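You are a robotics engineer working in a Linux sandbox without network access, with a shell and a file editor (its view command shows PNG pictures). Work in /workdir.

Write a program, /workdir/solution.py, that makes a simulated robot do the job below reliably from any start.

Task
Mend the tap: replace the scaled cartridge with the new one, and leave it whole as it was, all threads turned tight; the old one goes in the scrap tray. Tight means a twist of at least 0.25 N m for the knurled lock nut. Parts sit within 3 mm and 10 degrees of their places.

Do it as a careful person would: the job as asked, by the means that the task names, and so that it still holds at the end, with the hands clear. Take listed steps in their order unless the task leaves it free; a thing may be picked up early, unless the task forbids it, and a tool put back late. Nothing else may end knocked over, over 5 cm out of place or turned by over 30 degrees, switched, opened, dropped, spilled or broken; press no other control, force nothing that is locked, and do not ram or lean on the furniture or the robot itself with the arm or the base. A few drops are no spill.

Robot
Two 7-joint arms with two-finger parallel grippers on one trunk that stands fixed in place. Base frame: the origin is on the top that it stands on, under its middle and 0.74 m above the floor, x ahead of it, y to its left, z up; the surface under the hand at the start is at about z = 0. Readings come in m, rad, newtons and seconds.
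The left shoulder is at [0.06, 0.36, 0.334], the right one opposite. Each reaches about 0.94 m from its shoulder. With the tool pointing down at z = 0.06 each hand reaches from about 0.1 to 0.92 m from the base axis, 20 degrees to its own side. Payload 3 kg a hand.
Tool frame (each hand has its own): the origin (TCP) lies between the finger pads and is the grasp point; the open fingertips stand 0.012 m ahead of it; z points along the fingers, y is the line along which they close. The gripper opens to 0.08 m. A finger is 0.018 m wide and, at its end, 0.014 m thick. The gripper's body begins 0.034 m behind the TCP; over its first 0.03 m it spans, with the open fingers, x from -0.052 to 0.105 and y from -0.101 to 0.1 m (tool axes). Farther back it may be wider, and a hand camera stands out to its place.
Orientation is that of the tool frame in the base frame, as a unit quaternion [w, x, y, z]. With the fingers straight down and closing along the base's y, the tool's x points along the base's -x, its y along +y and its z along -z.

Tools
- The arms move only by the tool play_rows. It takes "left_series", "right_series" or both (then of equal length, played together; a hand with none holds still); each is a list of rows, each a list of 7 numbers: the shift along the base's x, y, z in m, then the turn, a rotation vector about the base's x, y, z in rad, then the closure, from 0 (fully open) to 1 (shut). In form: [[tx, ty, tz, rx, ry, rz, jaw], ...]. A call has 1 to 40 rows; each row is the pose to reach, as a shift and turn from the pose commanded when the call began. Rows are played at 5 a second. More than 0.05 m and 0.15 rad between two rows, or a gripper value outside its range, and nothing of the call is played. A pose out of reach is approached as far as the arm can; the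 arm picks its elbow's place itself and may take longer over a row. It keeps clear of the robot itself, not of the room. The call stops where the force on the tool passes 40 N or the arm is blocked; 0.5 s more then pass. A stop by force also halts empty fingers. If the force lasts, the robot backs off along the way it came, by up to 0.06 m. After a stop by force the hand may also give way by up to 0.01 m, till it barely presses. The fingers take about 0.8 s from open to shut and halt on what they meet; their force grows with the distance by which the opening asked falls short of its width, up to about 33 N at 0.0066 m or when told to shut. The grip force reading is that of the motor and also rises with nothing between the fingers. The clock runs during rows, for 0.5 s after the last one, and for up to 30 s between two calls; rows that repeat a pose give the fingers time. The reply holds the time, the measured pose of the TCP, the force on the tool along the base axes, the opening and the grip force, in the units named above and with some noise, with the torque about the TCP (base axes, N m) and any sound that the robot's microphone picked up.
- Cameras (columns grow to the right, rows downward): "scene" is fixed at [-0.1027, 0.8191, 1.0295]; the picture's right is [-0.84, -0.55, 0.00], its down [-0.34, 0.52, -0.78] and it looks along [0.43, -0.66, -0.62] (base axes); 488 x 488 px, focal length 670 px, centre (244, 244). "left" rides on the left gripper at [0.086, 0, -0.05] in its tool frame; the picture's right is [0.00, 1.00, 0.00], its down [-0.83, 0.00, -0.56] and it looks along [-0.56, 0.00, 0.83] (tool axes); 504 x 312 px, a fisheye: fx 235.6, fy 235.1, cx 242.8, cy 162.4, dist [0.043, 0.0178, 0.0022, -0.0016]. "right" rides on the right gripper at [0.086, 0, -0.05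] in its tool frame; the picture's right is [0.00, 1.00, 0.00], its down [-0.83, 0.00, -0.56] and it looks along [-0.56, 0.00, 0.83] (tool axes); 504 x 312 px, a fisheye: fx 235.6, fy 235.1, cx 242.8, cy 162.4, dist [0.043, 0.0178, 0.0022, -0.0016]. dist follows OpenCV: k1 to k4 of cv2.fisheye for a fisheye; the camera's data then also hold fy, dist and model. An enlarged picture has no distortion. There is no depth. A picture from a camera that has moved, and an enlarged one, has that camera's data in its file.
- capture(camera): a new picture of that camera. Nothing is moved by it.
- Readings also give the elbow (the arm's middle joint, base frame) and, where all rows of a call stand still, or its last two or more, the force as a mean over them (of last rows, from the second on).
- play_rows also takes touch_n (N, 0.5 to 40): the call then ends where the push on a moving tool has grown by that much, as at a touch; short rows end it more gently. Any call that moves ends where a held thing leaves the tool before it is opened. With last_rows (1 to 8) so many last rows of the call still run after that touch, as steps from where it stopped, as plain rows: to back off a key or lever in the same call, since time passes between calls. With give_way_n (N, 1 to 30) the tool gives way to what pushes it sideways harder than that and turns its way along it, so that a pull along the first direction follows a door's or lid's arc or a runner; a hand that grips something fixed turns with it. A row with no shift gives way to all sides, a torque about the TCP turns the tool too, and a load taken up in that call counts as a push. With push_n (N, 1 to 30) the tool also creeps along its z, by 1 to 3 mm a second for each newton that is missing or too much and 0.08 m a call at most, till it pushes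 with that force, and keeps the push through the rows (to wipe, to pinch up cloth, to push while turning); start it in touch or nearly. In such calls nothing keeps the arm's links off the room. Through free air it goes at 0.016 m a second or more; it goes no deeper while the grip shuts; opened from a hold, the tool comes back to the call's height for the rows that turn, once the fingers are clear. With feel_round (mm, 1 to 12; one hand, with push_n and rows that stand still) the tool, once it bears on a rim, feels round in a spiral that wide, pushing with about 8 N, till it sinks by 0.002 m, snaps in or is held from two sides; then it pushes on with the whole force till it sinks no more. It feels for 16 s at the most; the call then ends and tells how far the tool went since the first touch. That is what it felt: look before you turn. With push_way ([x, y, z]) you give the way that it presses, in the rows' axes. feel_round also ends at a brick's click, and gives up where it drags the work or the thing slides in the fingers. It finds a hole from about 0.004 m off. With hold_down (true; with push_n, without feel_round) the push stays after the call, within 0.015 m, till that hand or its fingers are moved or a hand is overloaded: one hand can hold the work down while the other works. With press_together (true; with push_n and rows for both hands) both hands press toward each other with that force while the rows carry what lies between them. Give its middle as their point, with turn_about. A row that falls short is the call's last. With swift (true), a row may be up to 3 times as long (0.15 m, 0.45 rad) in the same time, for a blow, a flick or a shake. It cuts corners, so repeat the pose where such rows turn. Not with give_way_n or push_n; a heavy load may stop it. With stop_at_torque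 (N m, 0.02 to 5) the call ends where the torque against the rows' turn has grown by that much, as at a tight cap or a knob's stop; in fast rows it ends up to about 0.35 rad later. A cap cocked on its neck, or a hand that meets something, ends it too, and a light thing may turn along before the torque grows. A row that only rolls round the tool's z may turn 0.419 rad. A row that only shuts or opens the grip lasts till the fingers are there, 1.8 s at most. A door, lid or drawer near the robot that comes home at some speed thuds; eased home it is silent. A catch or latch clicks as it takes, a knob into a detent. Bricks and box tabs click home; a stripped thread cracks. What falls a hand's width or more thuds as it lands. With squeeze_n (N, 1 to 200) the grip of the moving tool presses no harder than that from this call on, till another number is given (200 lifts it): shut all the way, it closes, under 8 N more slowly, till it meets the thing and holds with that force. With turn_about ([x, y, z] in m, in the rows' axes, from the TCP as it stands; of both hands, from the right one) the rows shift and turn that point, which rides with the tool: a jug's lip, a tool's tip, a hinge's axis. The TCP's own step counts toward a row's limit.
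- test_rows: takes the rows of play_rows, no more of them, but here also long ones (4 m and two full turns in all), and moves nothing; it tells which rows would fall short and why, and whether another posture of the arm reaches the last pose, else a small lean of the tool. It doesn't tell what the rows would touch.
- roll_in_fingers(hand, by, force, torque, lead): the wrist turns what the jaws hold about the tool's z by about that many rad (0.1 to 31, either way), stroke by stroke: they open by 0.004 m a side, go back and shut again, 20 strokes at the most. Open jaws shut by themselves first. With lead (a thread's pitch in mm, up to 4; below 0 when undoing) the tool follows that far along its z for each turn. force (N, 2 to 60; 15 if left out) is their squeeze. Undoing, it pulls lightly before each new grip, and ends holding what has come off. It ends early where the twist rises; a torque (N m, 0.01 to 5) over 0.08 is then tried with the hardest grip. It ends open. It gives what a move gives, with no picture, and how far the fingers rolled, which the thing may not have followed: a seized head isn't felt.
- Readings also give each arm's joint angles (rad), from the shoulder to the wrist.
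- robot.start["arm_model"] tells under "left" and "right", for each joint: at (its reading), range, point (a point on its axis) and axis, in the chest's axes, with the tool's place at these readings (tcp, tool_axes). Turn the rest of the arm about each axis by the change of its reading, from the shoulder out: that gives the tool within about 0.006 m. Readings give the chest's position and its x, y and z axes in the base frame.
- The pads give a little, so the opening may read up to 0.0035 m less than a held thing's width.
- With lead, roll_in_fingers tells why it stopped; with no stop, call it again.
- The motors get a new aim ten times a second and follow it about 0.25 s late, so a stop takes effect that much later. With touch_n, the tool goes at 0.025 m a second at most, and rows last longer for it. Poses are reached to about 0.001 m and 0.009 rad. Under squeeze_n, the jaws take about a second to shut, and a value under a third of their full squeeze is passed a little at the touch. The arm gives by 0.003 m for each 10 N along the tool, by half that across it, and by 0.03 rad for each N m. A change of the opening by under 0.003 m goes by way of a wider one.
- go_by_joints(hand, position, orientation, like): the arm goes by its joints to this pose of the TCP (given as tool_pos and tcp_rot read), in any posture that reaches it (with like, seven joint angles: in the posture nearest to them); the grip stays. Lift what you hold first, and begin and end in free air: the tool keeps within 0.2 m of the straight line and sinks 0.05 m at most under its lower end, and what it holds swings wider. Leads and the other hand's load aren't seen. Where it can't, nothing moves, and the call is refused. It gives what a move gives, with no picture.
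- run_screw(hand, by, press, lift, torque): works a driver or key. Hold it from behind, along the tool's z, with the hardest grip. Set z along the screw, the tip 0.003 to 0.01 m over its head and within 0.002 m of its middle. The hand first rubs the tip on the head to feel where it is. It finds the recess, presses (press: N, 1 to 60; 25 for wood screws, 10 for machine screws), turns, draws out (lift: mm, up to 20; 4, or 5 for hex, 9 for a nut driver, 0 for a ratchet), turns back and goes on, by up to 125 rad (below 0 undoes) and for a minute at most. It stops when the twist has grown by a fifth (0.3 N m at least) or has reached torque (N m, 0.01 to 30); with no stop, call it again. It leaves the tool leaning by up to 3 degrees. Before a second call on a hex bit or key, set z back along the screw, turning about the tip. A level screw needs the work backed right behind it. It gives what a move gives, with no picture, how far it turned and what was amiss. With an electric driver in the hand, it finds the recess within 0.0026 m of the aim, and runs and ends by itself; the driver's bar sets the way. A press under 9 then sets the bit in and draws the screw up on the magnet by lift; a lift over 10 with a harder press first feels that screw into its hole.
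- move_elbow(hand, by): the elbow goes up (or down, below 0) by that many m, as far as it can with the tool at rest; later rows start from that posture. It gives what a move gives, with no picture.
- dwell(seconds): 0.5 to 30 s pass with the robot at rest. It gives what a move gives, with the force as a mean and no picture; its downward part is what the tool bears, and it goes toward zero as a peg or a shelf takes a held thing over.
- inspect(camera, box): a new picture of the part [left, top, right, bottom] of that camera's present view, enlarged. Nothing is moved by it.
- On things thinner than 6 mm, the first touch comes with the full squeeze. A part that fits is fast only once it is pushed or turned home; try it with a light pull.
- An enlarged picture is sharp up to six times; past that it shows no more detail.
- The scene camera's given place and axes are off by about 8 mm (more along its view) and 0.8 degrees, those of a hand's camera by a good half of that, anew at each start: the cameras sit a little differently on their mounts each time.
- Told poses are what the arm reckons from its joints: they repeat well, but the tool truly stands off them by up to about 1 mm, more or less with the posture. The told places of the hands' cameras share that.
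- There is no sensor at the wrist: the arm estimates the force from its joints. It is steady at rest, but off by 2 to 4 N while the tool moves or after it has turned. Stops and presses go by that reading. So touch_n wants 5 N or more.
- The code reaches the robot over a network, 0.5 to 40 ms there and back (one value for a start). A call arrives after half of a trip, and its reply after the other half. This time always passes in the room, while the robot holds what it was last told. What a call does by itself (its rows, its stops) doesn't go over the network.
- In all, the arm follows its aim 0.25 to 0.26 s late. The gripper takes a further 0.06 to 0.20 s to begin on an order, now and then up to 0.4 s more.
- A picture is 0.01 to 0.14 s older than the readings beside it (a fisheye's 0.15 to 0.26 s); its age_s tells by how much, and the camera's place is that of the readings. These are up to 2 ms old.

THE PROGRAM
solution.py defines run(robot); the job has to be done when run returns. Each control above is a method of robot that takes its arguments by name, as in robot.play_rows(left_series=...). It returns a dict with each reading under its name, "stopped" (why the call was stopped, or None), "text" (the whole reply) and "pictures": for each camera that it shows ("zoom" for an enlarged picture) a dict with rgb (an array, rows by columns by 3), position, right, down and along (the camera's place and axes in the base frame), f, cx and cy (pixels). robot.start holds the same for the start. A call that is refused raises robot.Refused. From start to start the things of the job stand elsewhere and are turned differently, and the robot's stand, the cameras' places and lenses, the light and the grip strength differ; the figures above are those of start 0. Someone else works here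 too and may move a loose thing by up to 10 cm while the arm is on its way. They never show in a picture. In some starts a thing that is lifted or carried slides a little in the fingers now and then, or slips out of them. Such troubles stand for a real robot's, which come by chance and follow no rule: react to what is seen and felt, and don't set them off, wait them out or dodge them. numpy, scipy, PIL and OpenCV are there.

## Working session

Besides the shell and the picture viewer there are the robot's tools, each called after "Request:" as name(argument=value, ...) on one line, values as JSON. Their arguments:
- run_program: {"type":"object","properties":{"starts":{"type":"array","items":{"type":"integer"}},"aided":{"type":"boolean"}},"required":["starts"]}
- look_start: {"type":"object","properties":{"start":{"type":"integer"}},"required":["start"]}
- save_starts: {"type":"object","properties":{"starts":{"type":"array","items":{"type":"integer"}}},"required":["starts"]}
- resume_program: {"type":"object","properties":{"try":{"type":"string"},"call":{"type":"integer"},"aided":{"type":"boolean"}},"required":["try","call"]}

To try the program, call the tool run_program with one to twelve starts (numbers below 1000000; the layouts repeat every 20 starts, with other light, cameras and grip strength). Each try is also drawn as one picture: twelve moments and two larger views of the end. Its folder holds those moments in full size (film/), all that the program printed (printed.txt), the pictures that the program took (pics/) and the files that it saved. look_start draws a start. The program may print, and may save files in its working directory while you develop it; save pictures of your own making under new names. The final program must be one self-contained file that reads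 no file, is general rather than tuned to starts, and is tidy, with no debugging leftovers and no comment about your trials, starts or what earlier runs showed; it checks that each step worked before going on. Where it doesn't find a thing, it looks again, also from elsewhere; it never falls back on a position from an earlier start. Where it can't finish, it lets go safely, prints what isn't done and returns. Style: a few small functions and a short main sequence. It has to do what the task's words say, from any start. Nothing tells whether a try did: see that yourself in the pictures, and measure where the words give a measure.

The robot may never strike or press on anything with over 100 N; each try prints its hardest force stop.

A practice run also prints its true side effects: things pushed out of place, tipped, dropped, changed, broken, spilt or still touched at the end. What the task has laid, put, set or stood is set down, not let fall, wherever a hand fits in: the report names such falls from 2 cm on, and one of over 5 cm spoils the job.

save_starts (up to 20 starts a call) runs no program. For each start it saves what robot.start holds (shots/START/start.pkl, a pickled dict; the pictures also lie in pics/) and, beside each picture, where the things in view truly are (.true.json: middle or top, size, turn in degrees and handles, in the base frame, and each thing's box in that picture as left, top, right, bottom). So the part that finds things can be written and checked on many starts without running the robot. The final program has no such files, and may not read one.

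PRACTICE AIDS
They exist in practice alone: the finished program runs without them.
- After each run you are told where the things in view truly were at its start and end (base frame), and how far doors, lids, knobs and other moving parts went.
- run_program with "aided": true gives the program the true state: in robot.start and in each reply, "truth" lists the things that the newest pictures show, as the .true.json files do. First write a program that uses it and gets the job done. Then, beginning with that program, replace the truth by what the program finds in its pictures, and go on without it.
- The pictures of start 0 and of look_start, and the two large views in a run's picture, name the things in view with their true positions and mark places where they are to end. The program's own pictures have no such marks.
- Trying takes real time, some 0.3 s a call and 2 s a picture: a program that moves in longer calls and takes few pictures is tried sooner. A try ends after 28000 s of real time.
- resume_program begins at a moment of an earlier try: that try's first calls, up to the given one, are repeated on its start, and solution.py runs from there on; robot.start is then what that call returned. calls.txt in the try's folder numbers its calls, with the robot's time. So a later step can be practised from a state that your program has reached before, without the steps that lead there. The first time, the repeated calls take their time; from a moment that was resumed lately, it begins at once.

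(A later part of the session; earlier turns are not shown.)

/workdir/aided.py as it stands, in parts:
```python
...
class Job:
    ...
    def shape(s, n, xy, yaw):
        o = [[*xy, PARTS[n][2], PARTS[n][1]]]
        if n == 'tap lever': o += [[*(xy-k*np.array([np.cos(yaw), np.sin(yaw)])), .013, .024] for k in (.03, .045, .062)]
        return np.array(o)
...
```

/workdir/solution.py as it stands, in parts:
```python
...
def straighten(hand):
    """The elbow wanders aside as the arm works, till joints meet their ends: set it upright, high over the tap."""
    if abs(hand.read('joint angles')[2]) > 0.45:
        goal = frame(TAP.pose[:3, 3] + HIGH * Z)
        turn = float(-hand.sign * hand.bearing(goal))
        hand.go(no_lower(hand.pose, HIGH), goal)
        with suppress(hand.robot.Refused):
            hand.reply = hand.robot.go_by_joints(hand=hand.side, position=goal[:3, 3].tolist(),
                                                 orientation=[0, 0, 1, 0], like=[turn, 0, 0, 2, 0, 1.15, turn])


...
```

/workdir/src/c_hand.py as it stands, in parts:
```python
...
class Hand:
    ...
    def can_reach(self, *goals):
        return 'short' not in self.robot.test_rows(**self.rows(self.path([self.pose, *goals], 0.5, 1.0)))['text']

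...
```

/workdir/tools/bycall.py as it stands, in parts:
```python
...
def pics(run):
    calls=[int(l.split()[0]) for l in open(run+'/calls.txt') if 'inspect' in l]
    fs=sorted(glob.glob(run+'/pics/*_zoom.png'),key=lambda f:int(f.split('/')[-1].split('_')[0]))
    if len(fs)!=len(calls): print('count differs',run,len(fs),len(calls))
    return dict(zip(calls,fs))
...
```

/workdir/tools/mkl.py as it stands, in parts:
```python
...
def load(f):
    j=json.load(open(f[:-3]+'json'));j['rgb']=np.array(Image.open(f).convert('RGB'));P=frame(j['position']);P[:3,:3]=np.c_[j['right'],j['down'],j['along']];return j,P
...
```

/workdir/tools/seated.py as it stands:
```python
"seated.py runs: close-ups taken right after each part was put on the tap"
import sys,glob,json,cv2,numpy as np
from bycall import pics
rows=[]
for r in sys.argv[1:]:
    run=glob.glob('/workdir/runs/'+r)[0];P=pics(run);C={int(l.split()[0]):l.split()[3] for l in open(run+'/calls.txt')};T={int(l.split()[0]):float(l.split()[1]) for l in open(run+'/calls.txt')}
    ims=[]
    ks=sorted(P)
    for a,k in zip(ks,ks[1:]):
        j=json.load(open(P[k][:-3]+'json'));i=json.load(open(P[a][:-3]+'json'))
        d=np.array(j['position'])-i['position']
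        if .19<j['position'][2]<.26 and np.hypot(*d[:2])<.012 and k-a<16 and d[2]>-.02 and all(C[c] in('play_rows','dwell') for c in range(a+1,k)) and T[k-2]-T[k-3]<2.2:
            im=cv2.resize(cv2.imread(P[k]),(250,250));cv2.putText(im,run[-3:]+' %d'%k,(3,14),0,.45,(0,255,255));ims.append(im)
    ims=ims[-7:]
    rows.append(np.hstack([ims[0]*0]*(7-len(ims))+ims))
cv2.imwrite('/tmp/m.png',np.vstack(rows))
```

View /tmp/m.png

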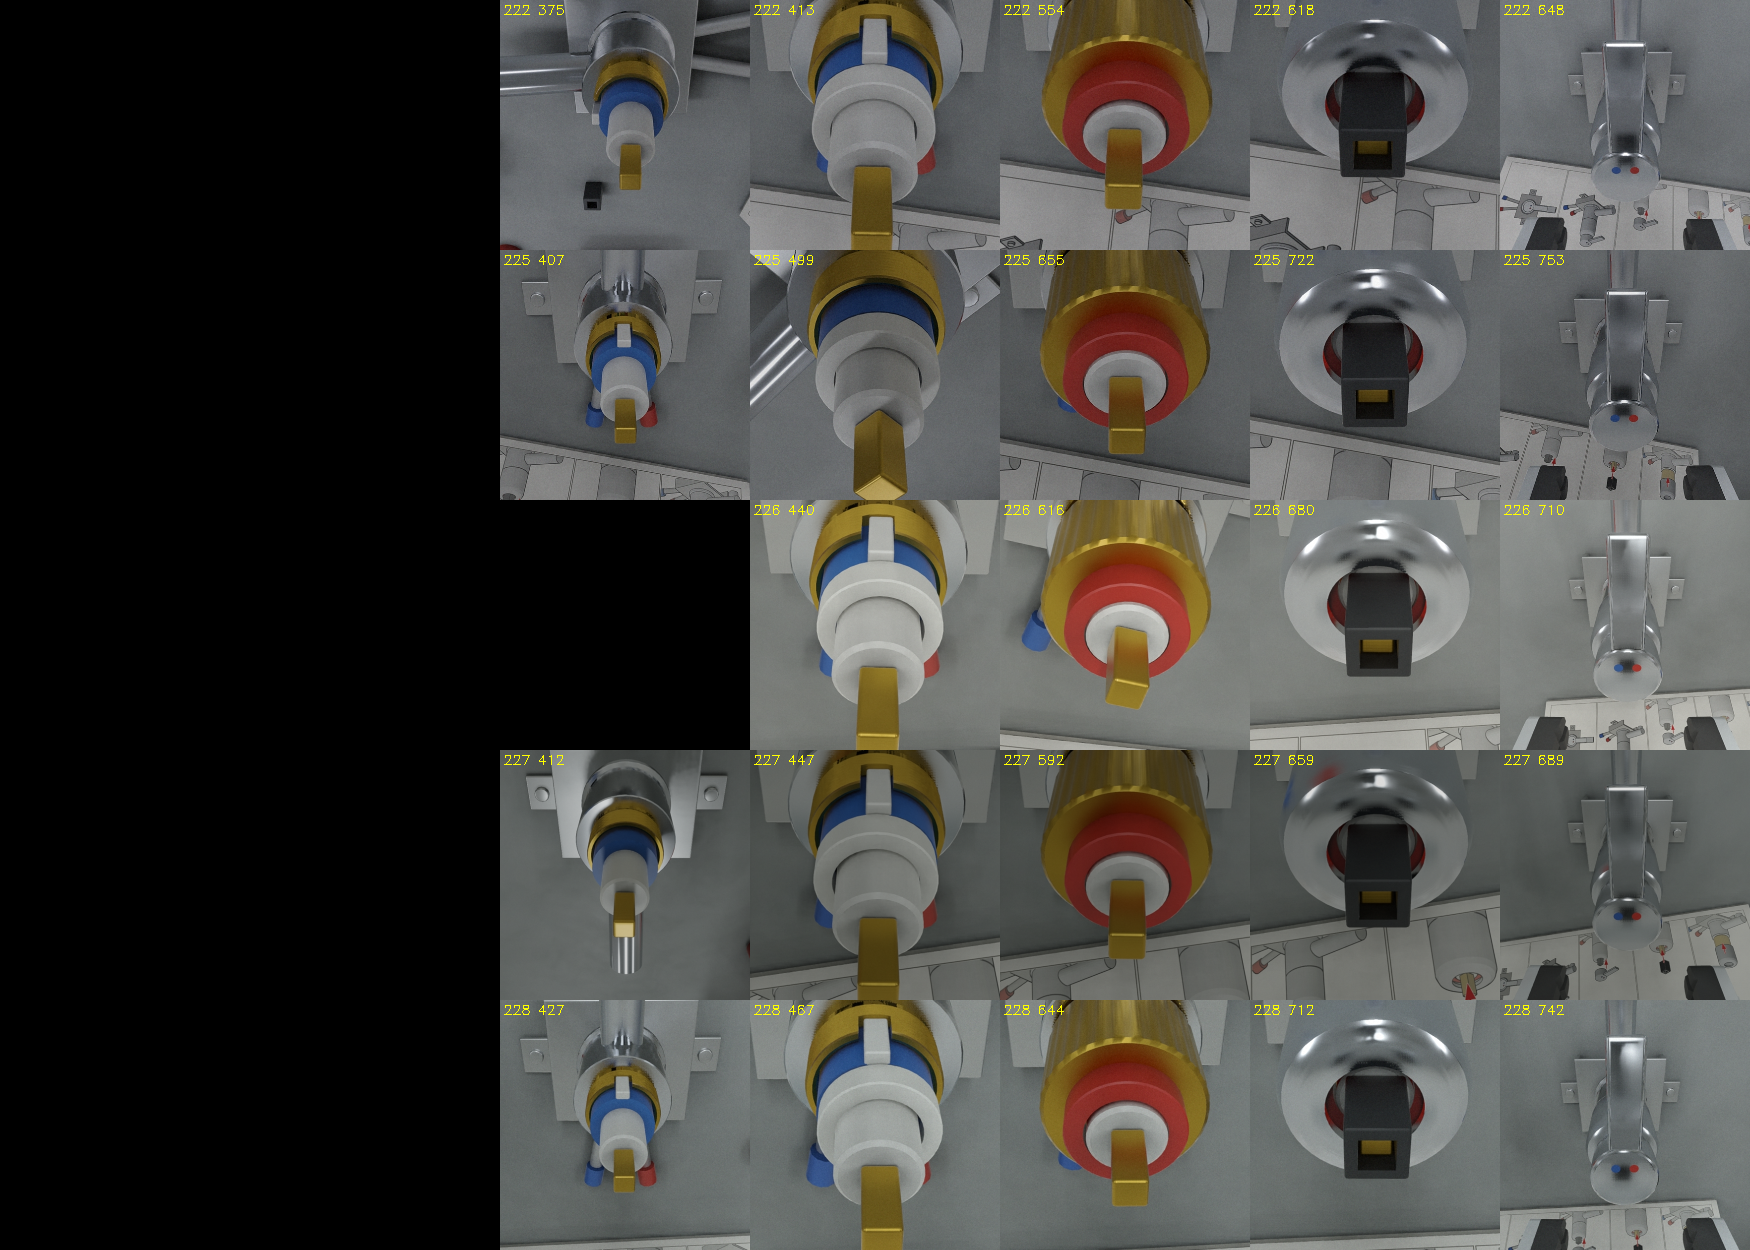

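```bash
cd /workdir/tools && python seated.py 059_start220 059_start221 059_start223 059_start224 059_start229; cp /tmp/m.png /tmp/m1.png; cat bycall.py; sed -n 405,470p ../runs/059_start225/calls.txt | cut -c1-150; echo; awk '{print $4}' ../runs/059_start222/calls.txt | tr '\n' ' ' | sed 's/play_rows/p/g; s/dwell/d/g; s/inspect/I/g; s/test_rows/T/g; s/ //g'; echo;  awk '{print $4}' ../runs/059_start220/calls.txt | tr '\n' ' ' | sed 's/play_rows/p/g; s/dwell/d/g; s/inspect/I/g; s/test_rows/T/g; s/ //g'
```

```text
"bycall.py out cols run:regex ... -> montage of the pictures of log lines that match"
import sys,re,glob,cv2,numpy as np
def pics(run):
    calls=[int(l.split()[0]) for l in open(run+'/calls.txt') if 'inspect' in l]
    fs=sorted(glob.glob(run+'/pics/*_zoom.png'),key=lambda f:int(f.split('/')[-1].split('_')[0]))
    if len(fs)!=len(calls): print('count differs',run,len(fs),len(calls))
    return dict(zip(calls,fs))
if __name__=='__main__':
    ims=[]
    for a in sys.argv[3:]:
        run,rx=a.split(':',1);run='/workdir/runs/'+run;P=pics(run)
        for l in open(run+'/log.txt'):
            if re.search(rx,l) and (m:=re.search(r'(\d+) (confirm|in hand|examine)',l)) and int(m[1]) in P:
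                im=cv2.resize(cv2.imread(P[int(m[1])]),(330,330));cv2.putText(im,run[14:]+' '+m[1]+' t'+l.split()[-1],(3,14),0,.45,(0,255,255));ims.append(im)
    c=int(sys.argv[2])
    while len(ims)%c: ims.append(ims[0]*0)
    cv2.imwrite(sys.argv[1],np.vstack([np.hstack(ims[i:i+c]) for i in range(0,len(ims),c)]))
405 602.1 s play_rows
406 603.1 s dwell
407 603.1 s inspect
408 607.2 s play_rows
409 608.3 s dwell
410 608.3 s inspect
411 608.5 s inspect
412 608.8 s inspect
413 609.0 s inspect
414 609.1 s inspect
415 609.3 s inspect
416 609.5 s inspect
417 609.7 s inspect
418 610.4 s test_rows
419 610.4 s test_rows
420 616.3 s play_rows
421 617.4 s dwell
422 617.4 s inspect
423 618.3 s play_rows
424 619.1 s play_rows
425 619.8 s play_rows
426 623.2 s play_rows
427 623.9 s play_rows
428 624.8 s play_rows
429 625.5 s play_rows
430 626.7 s play_rows
431 627.7 s dwell
432 629.4 s play_rows
433 632.5 s play_rows
434 633.5 s dwell
435 633.6 s inspect
436 633.8 s inspect
437 634.0 s inspect
438 634.2 s inspect
439 634.3 s inspect
440 634.5 s inspect
441 634.6 s inspect
442 636.8 s play_rows
443 637.9 s dwell
444 637.9 s inspect
445 642.5 s play_rows
446 643.3 s go_by_joints
447 648.0 s play_rows
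448 649.1 s dwell
449 649.1 s inspect
450 650.8 s play_rows
451 651.8 s dwell
452 651.8 s inspect
453 657.8 s play_rows
454 659.0 s go_by_joints
455 664.7 s play_rows
456 665.7 s dwell
457 665.7 s inspect
458 670.0 s play_rows
459 671.1 s dwell
460 671.1 s inspect
461 673.4 s play_rows
462 674.4 s dwell
463 674.5 s inspect
464 676.7 s play_rows
465 677.7 s dwell
466 677.8 s inspect
467 679.4 s play_rows
468 680.4 s dwell
469 680.5 s inspect
470 684.2 s test_rows

pppdIpdIppdIpdIppdIpdIpdIpdIpdIpdIpdIpdIpdIpdIpgo_by_jointspdIpdIpdIpdIpdIpdITTpdIpppppppppdIppppppdIpdIIITTpdIppppppppppdIppppppdIpdIIIITTpdIppppppppppdIppppppdIpdIIIIITTpdIppppppppppdIppppppdIpdIIIIIIpdIppppppppppppppppppppppppppppppppppppppppppppppppdITTpdIppppppppppdIppppppdIpdIIIIIIITTpdIppppppppppdIppppppdIpdIIIIIIIIpdITTpdIppppppppppdIppppppdIpdIIIIIIIIITTpdIppppppppdIppppppdIpdIIIIIIIIpdITTpdIppppppppppdIppppppdIpdIIIIIIITTpdIppppppppppdIppppppdIpdIIIIIIpdIppppppppppppppppppppppppppppppppppppppppppppppppppppppppppppdIpdIIIIIIpgo_by_jointsTTpdIpppppppppdIppppppdIpdIIIIITTTTTTpdIppppppdIpppppppdIpdIIIITTpdIppppppppppdIppppppdIpdIIITTpdIppppppppppdIppppppdIpdIIpdp
pppdIpdIppdIpdIppdIpdIpdIpdIpdIpdIpdIpdIpdIpdIpgo_by_jointspdIpdIpdIpdIpdIpdITTpdIppppppppppdIppppppdIpdIIITTpdIppppppppdIppppppdIpdIIIITTpdIpppppppppdIppppppdIpdIIIIITTpdIppppppppppdIppppppdIpdIIIIIIpdIppppppppppppppppppppppppppppppppppppppppppppppppdITTpdIppppppppppdIppppppdIpgo_by_jointspdIIIIIIITTpdIppppppppdIppppppdIpdIIIIIIIITTpdIppppppdIppppppdIpdIIIIIIIIITTpdIpppppppppdIppppppdIpdIIIIIIIITTpdIppppppppppdIppppppdIpdIIIIIIITTpdIpppppppdIpppppppdIpdIIIIIIpdIpppppppppppppppppppppppppppppppppppppppppppppppppppppppppppdIpgo_by_jointspdIIIIIITTpdIppppppppppdIppppppdIpdIIIIITTpdIppppppppppdIpppppppdIpdIIIITTpdIppppppppppdIppppppdIpdIIITTpdIppppppppppdIppppppdIpdIIpdp
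```

View /tmp/m1.png

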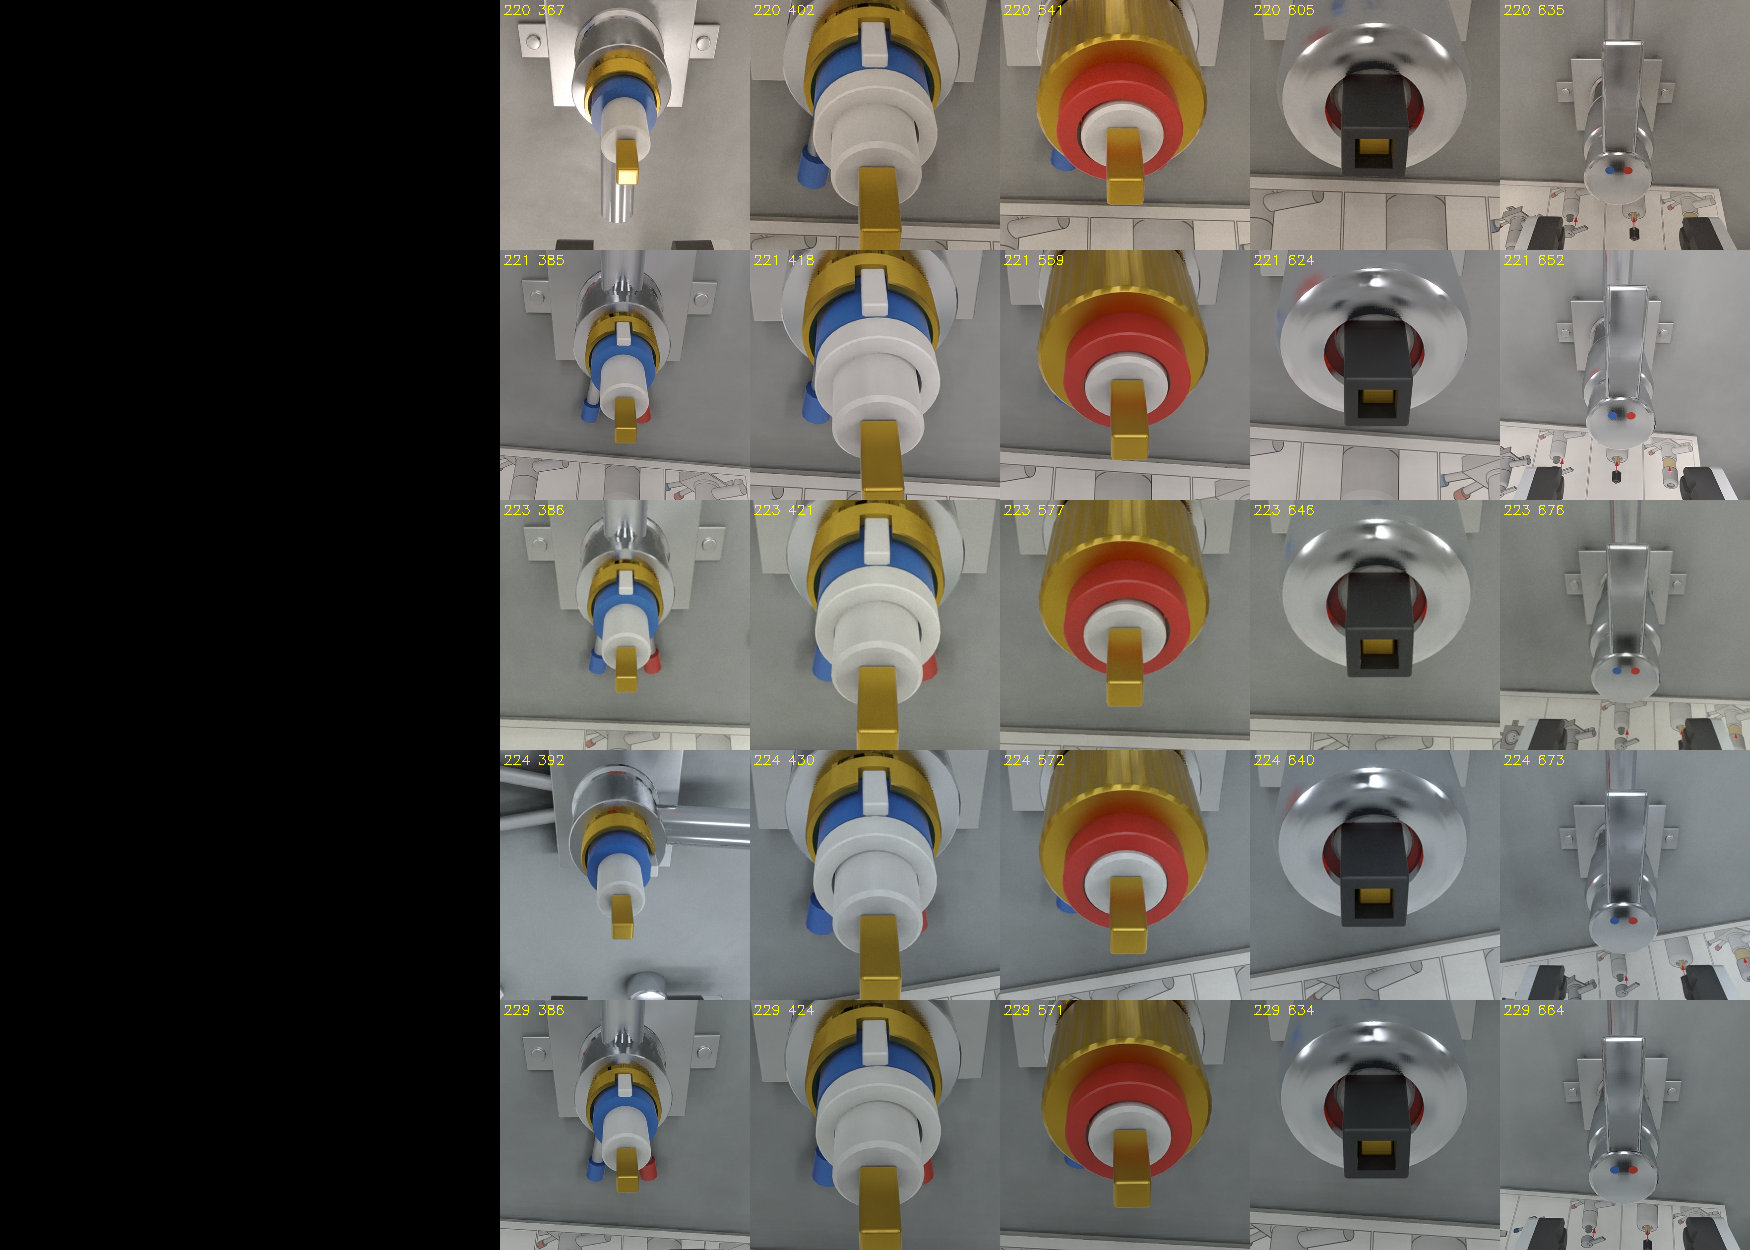

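```bash
cd /workdir/tools && python - <<'E'
import cv2,json,numpy as np
from bycall import pics
run='/workdir/runs/059_start225';P=pics(run)
ks=[k for k in sorted(P) if k==422 or 444<=k<=490]
ims=[]
for k in ks:
    j=json.load(open(P[k][:-3]+'json'));p=np.array(j['position']);a=np.array(j['along']);r=np.array(j['right']);d=np.array(j['down'])
    im=cv2.imread(P[k]);h,w=im.shape[:2]
    ray=a+r*(w/2-j['cx'])/j['f']+d*(h/2-j['cy'])/j['f'];q=p-ray*(p[2]-.004)/ray[2]
    im=cv2.resize(im,(280,280));cv2.putText(im,'%d at %.3f %.3f'%(k,q[0],q[1]),(3,14),0,.45,(0,255,255));ims.append(im)
while len(ims)%6: ims.append(ims[0]*0)
cv2.imwrite('/tmp/m.png',np.vstack([np.hstack(ims[i:i+6]) for i in range(0,len(ims),6)]))
E
cd ..; md5sum solution.py runs/059_start225/solution.py runs/057_start210/solution.py; cat runs/057_start2*/printed.txt | cut -c1-140; grep -n "open(\|dbg\|pickle\|truth" solution.py
```

```text
ff9de03c17abcb8489d45bba47a96906  solution.py
ff9de03c17abcb8489d45bba47a96906  runs/059_start225/solution.py
ff9de03c17abcb8489d45bba47a96906  runs/057_start210/solution.py
stem adapter: stopped in row 7 (right hand): the held thing left the tool; the commanded pose is now the measured one
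tap lever: stopped in row 17 (right hand): the held thing left the tool; the commanded pose is now the measured one
heat limit ring: stopped in row 12 (left hand): the held thing left the tool; the commanded pose is now the measured one
heat limit ring: stopped in row 16 (right hand): the held thing left the tool; the commanded pose is now the measured one
new cartridge: it did not go all the way down
dome cover: stopped in row 18 (right hand): the held thing left the tool; the commanded pose is now the measured one
knurled lock nut: stopped in row 26 (right hand): the held thing left the tool; the commanded pose is now the measured one
stem adapter: stopped in row 13 (right hand): the held thing left the tool; the commanded pose is now the measured one
dome cover: stopped in row 7 (right hand): the held thing left the tool; the commanded pose is now the measured one
knurled lock nut: it is not where it was
```

View /tmp/m.png

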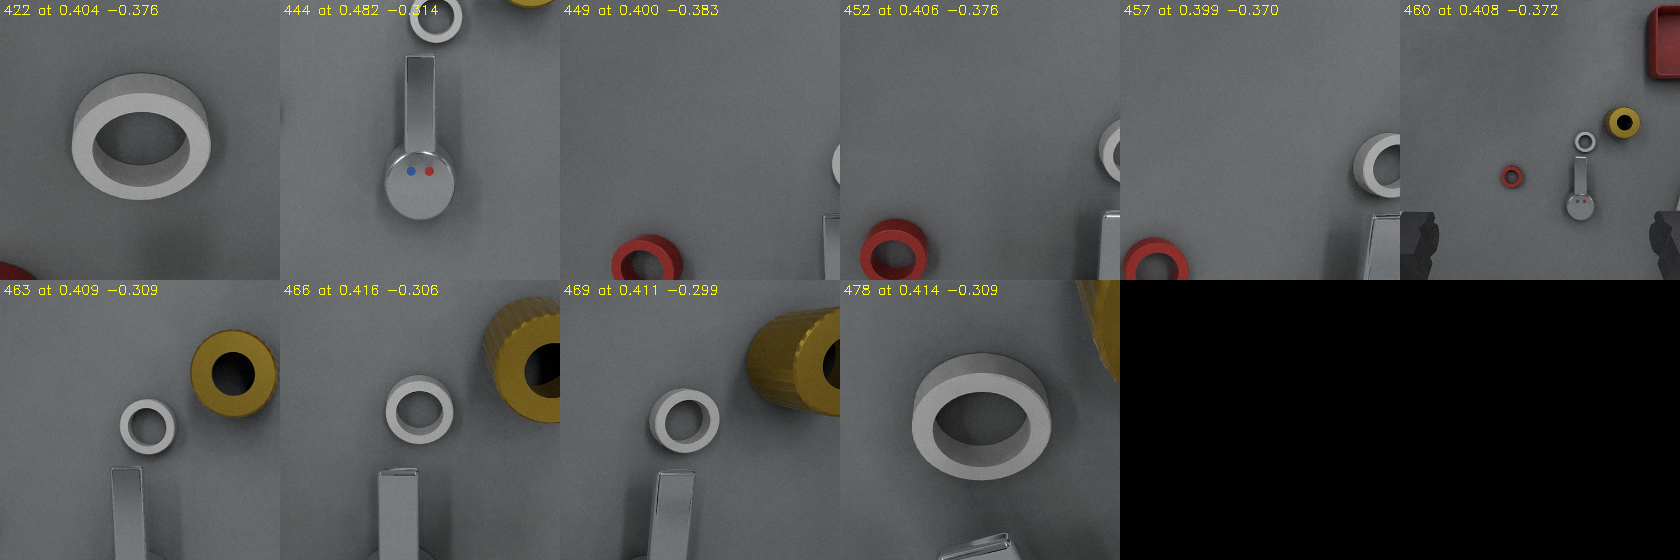

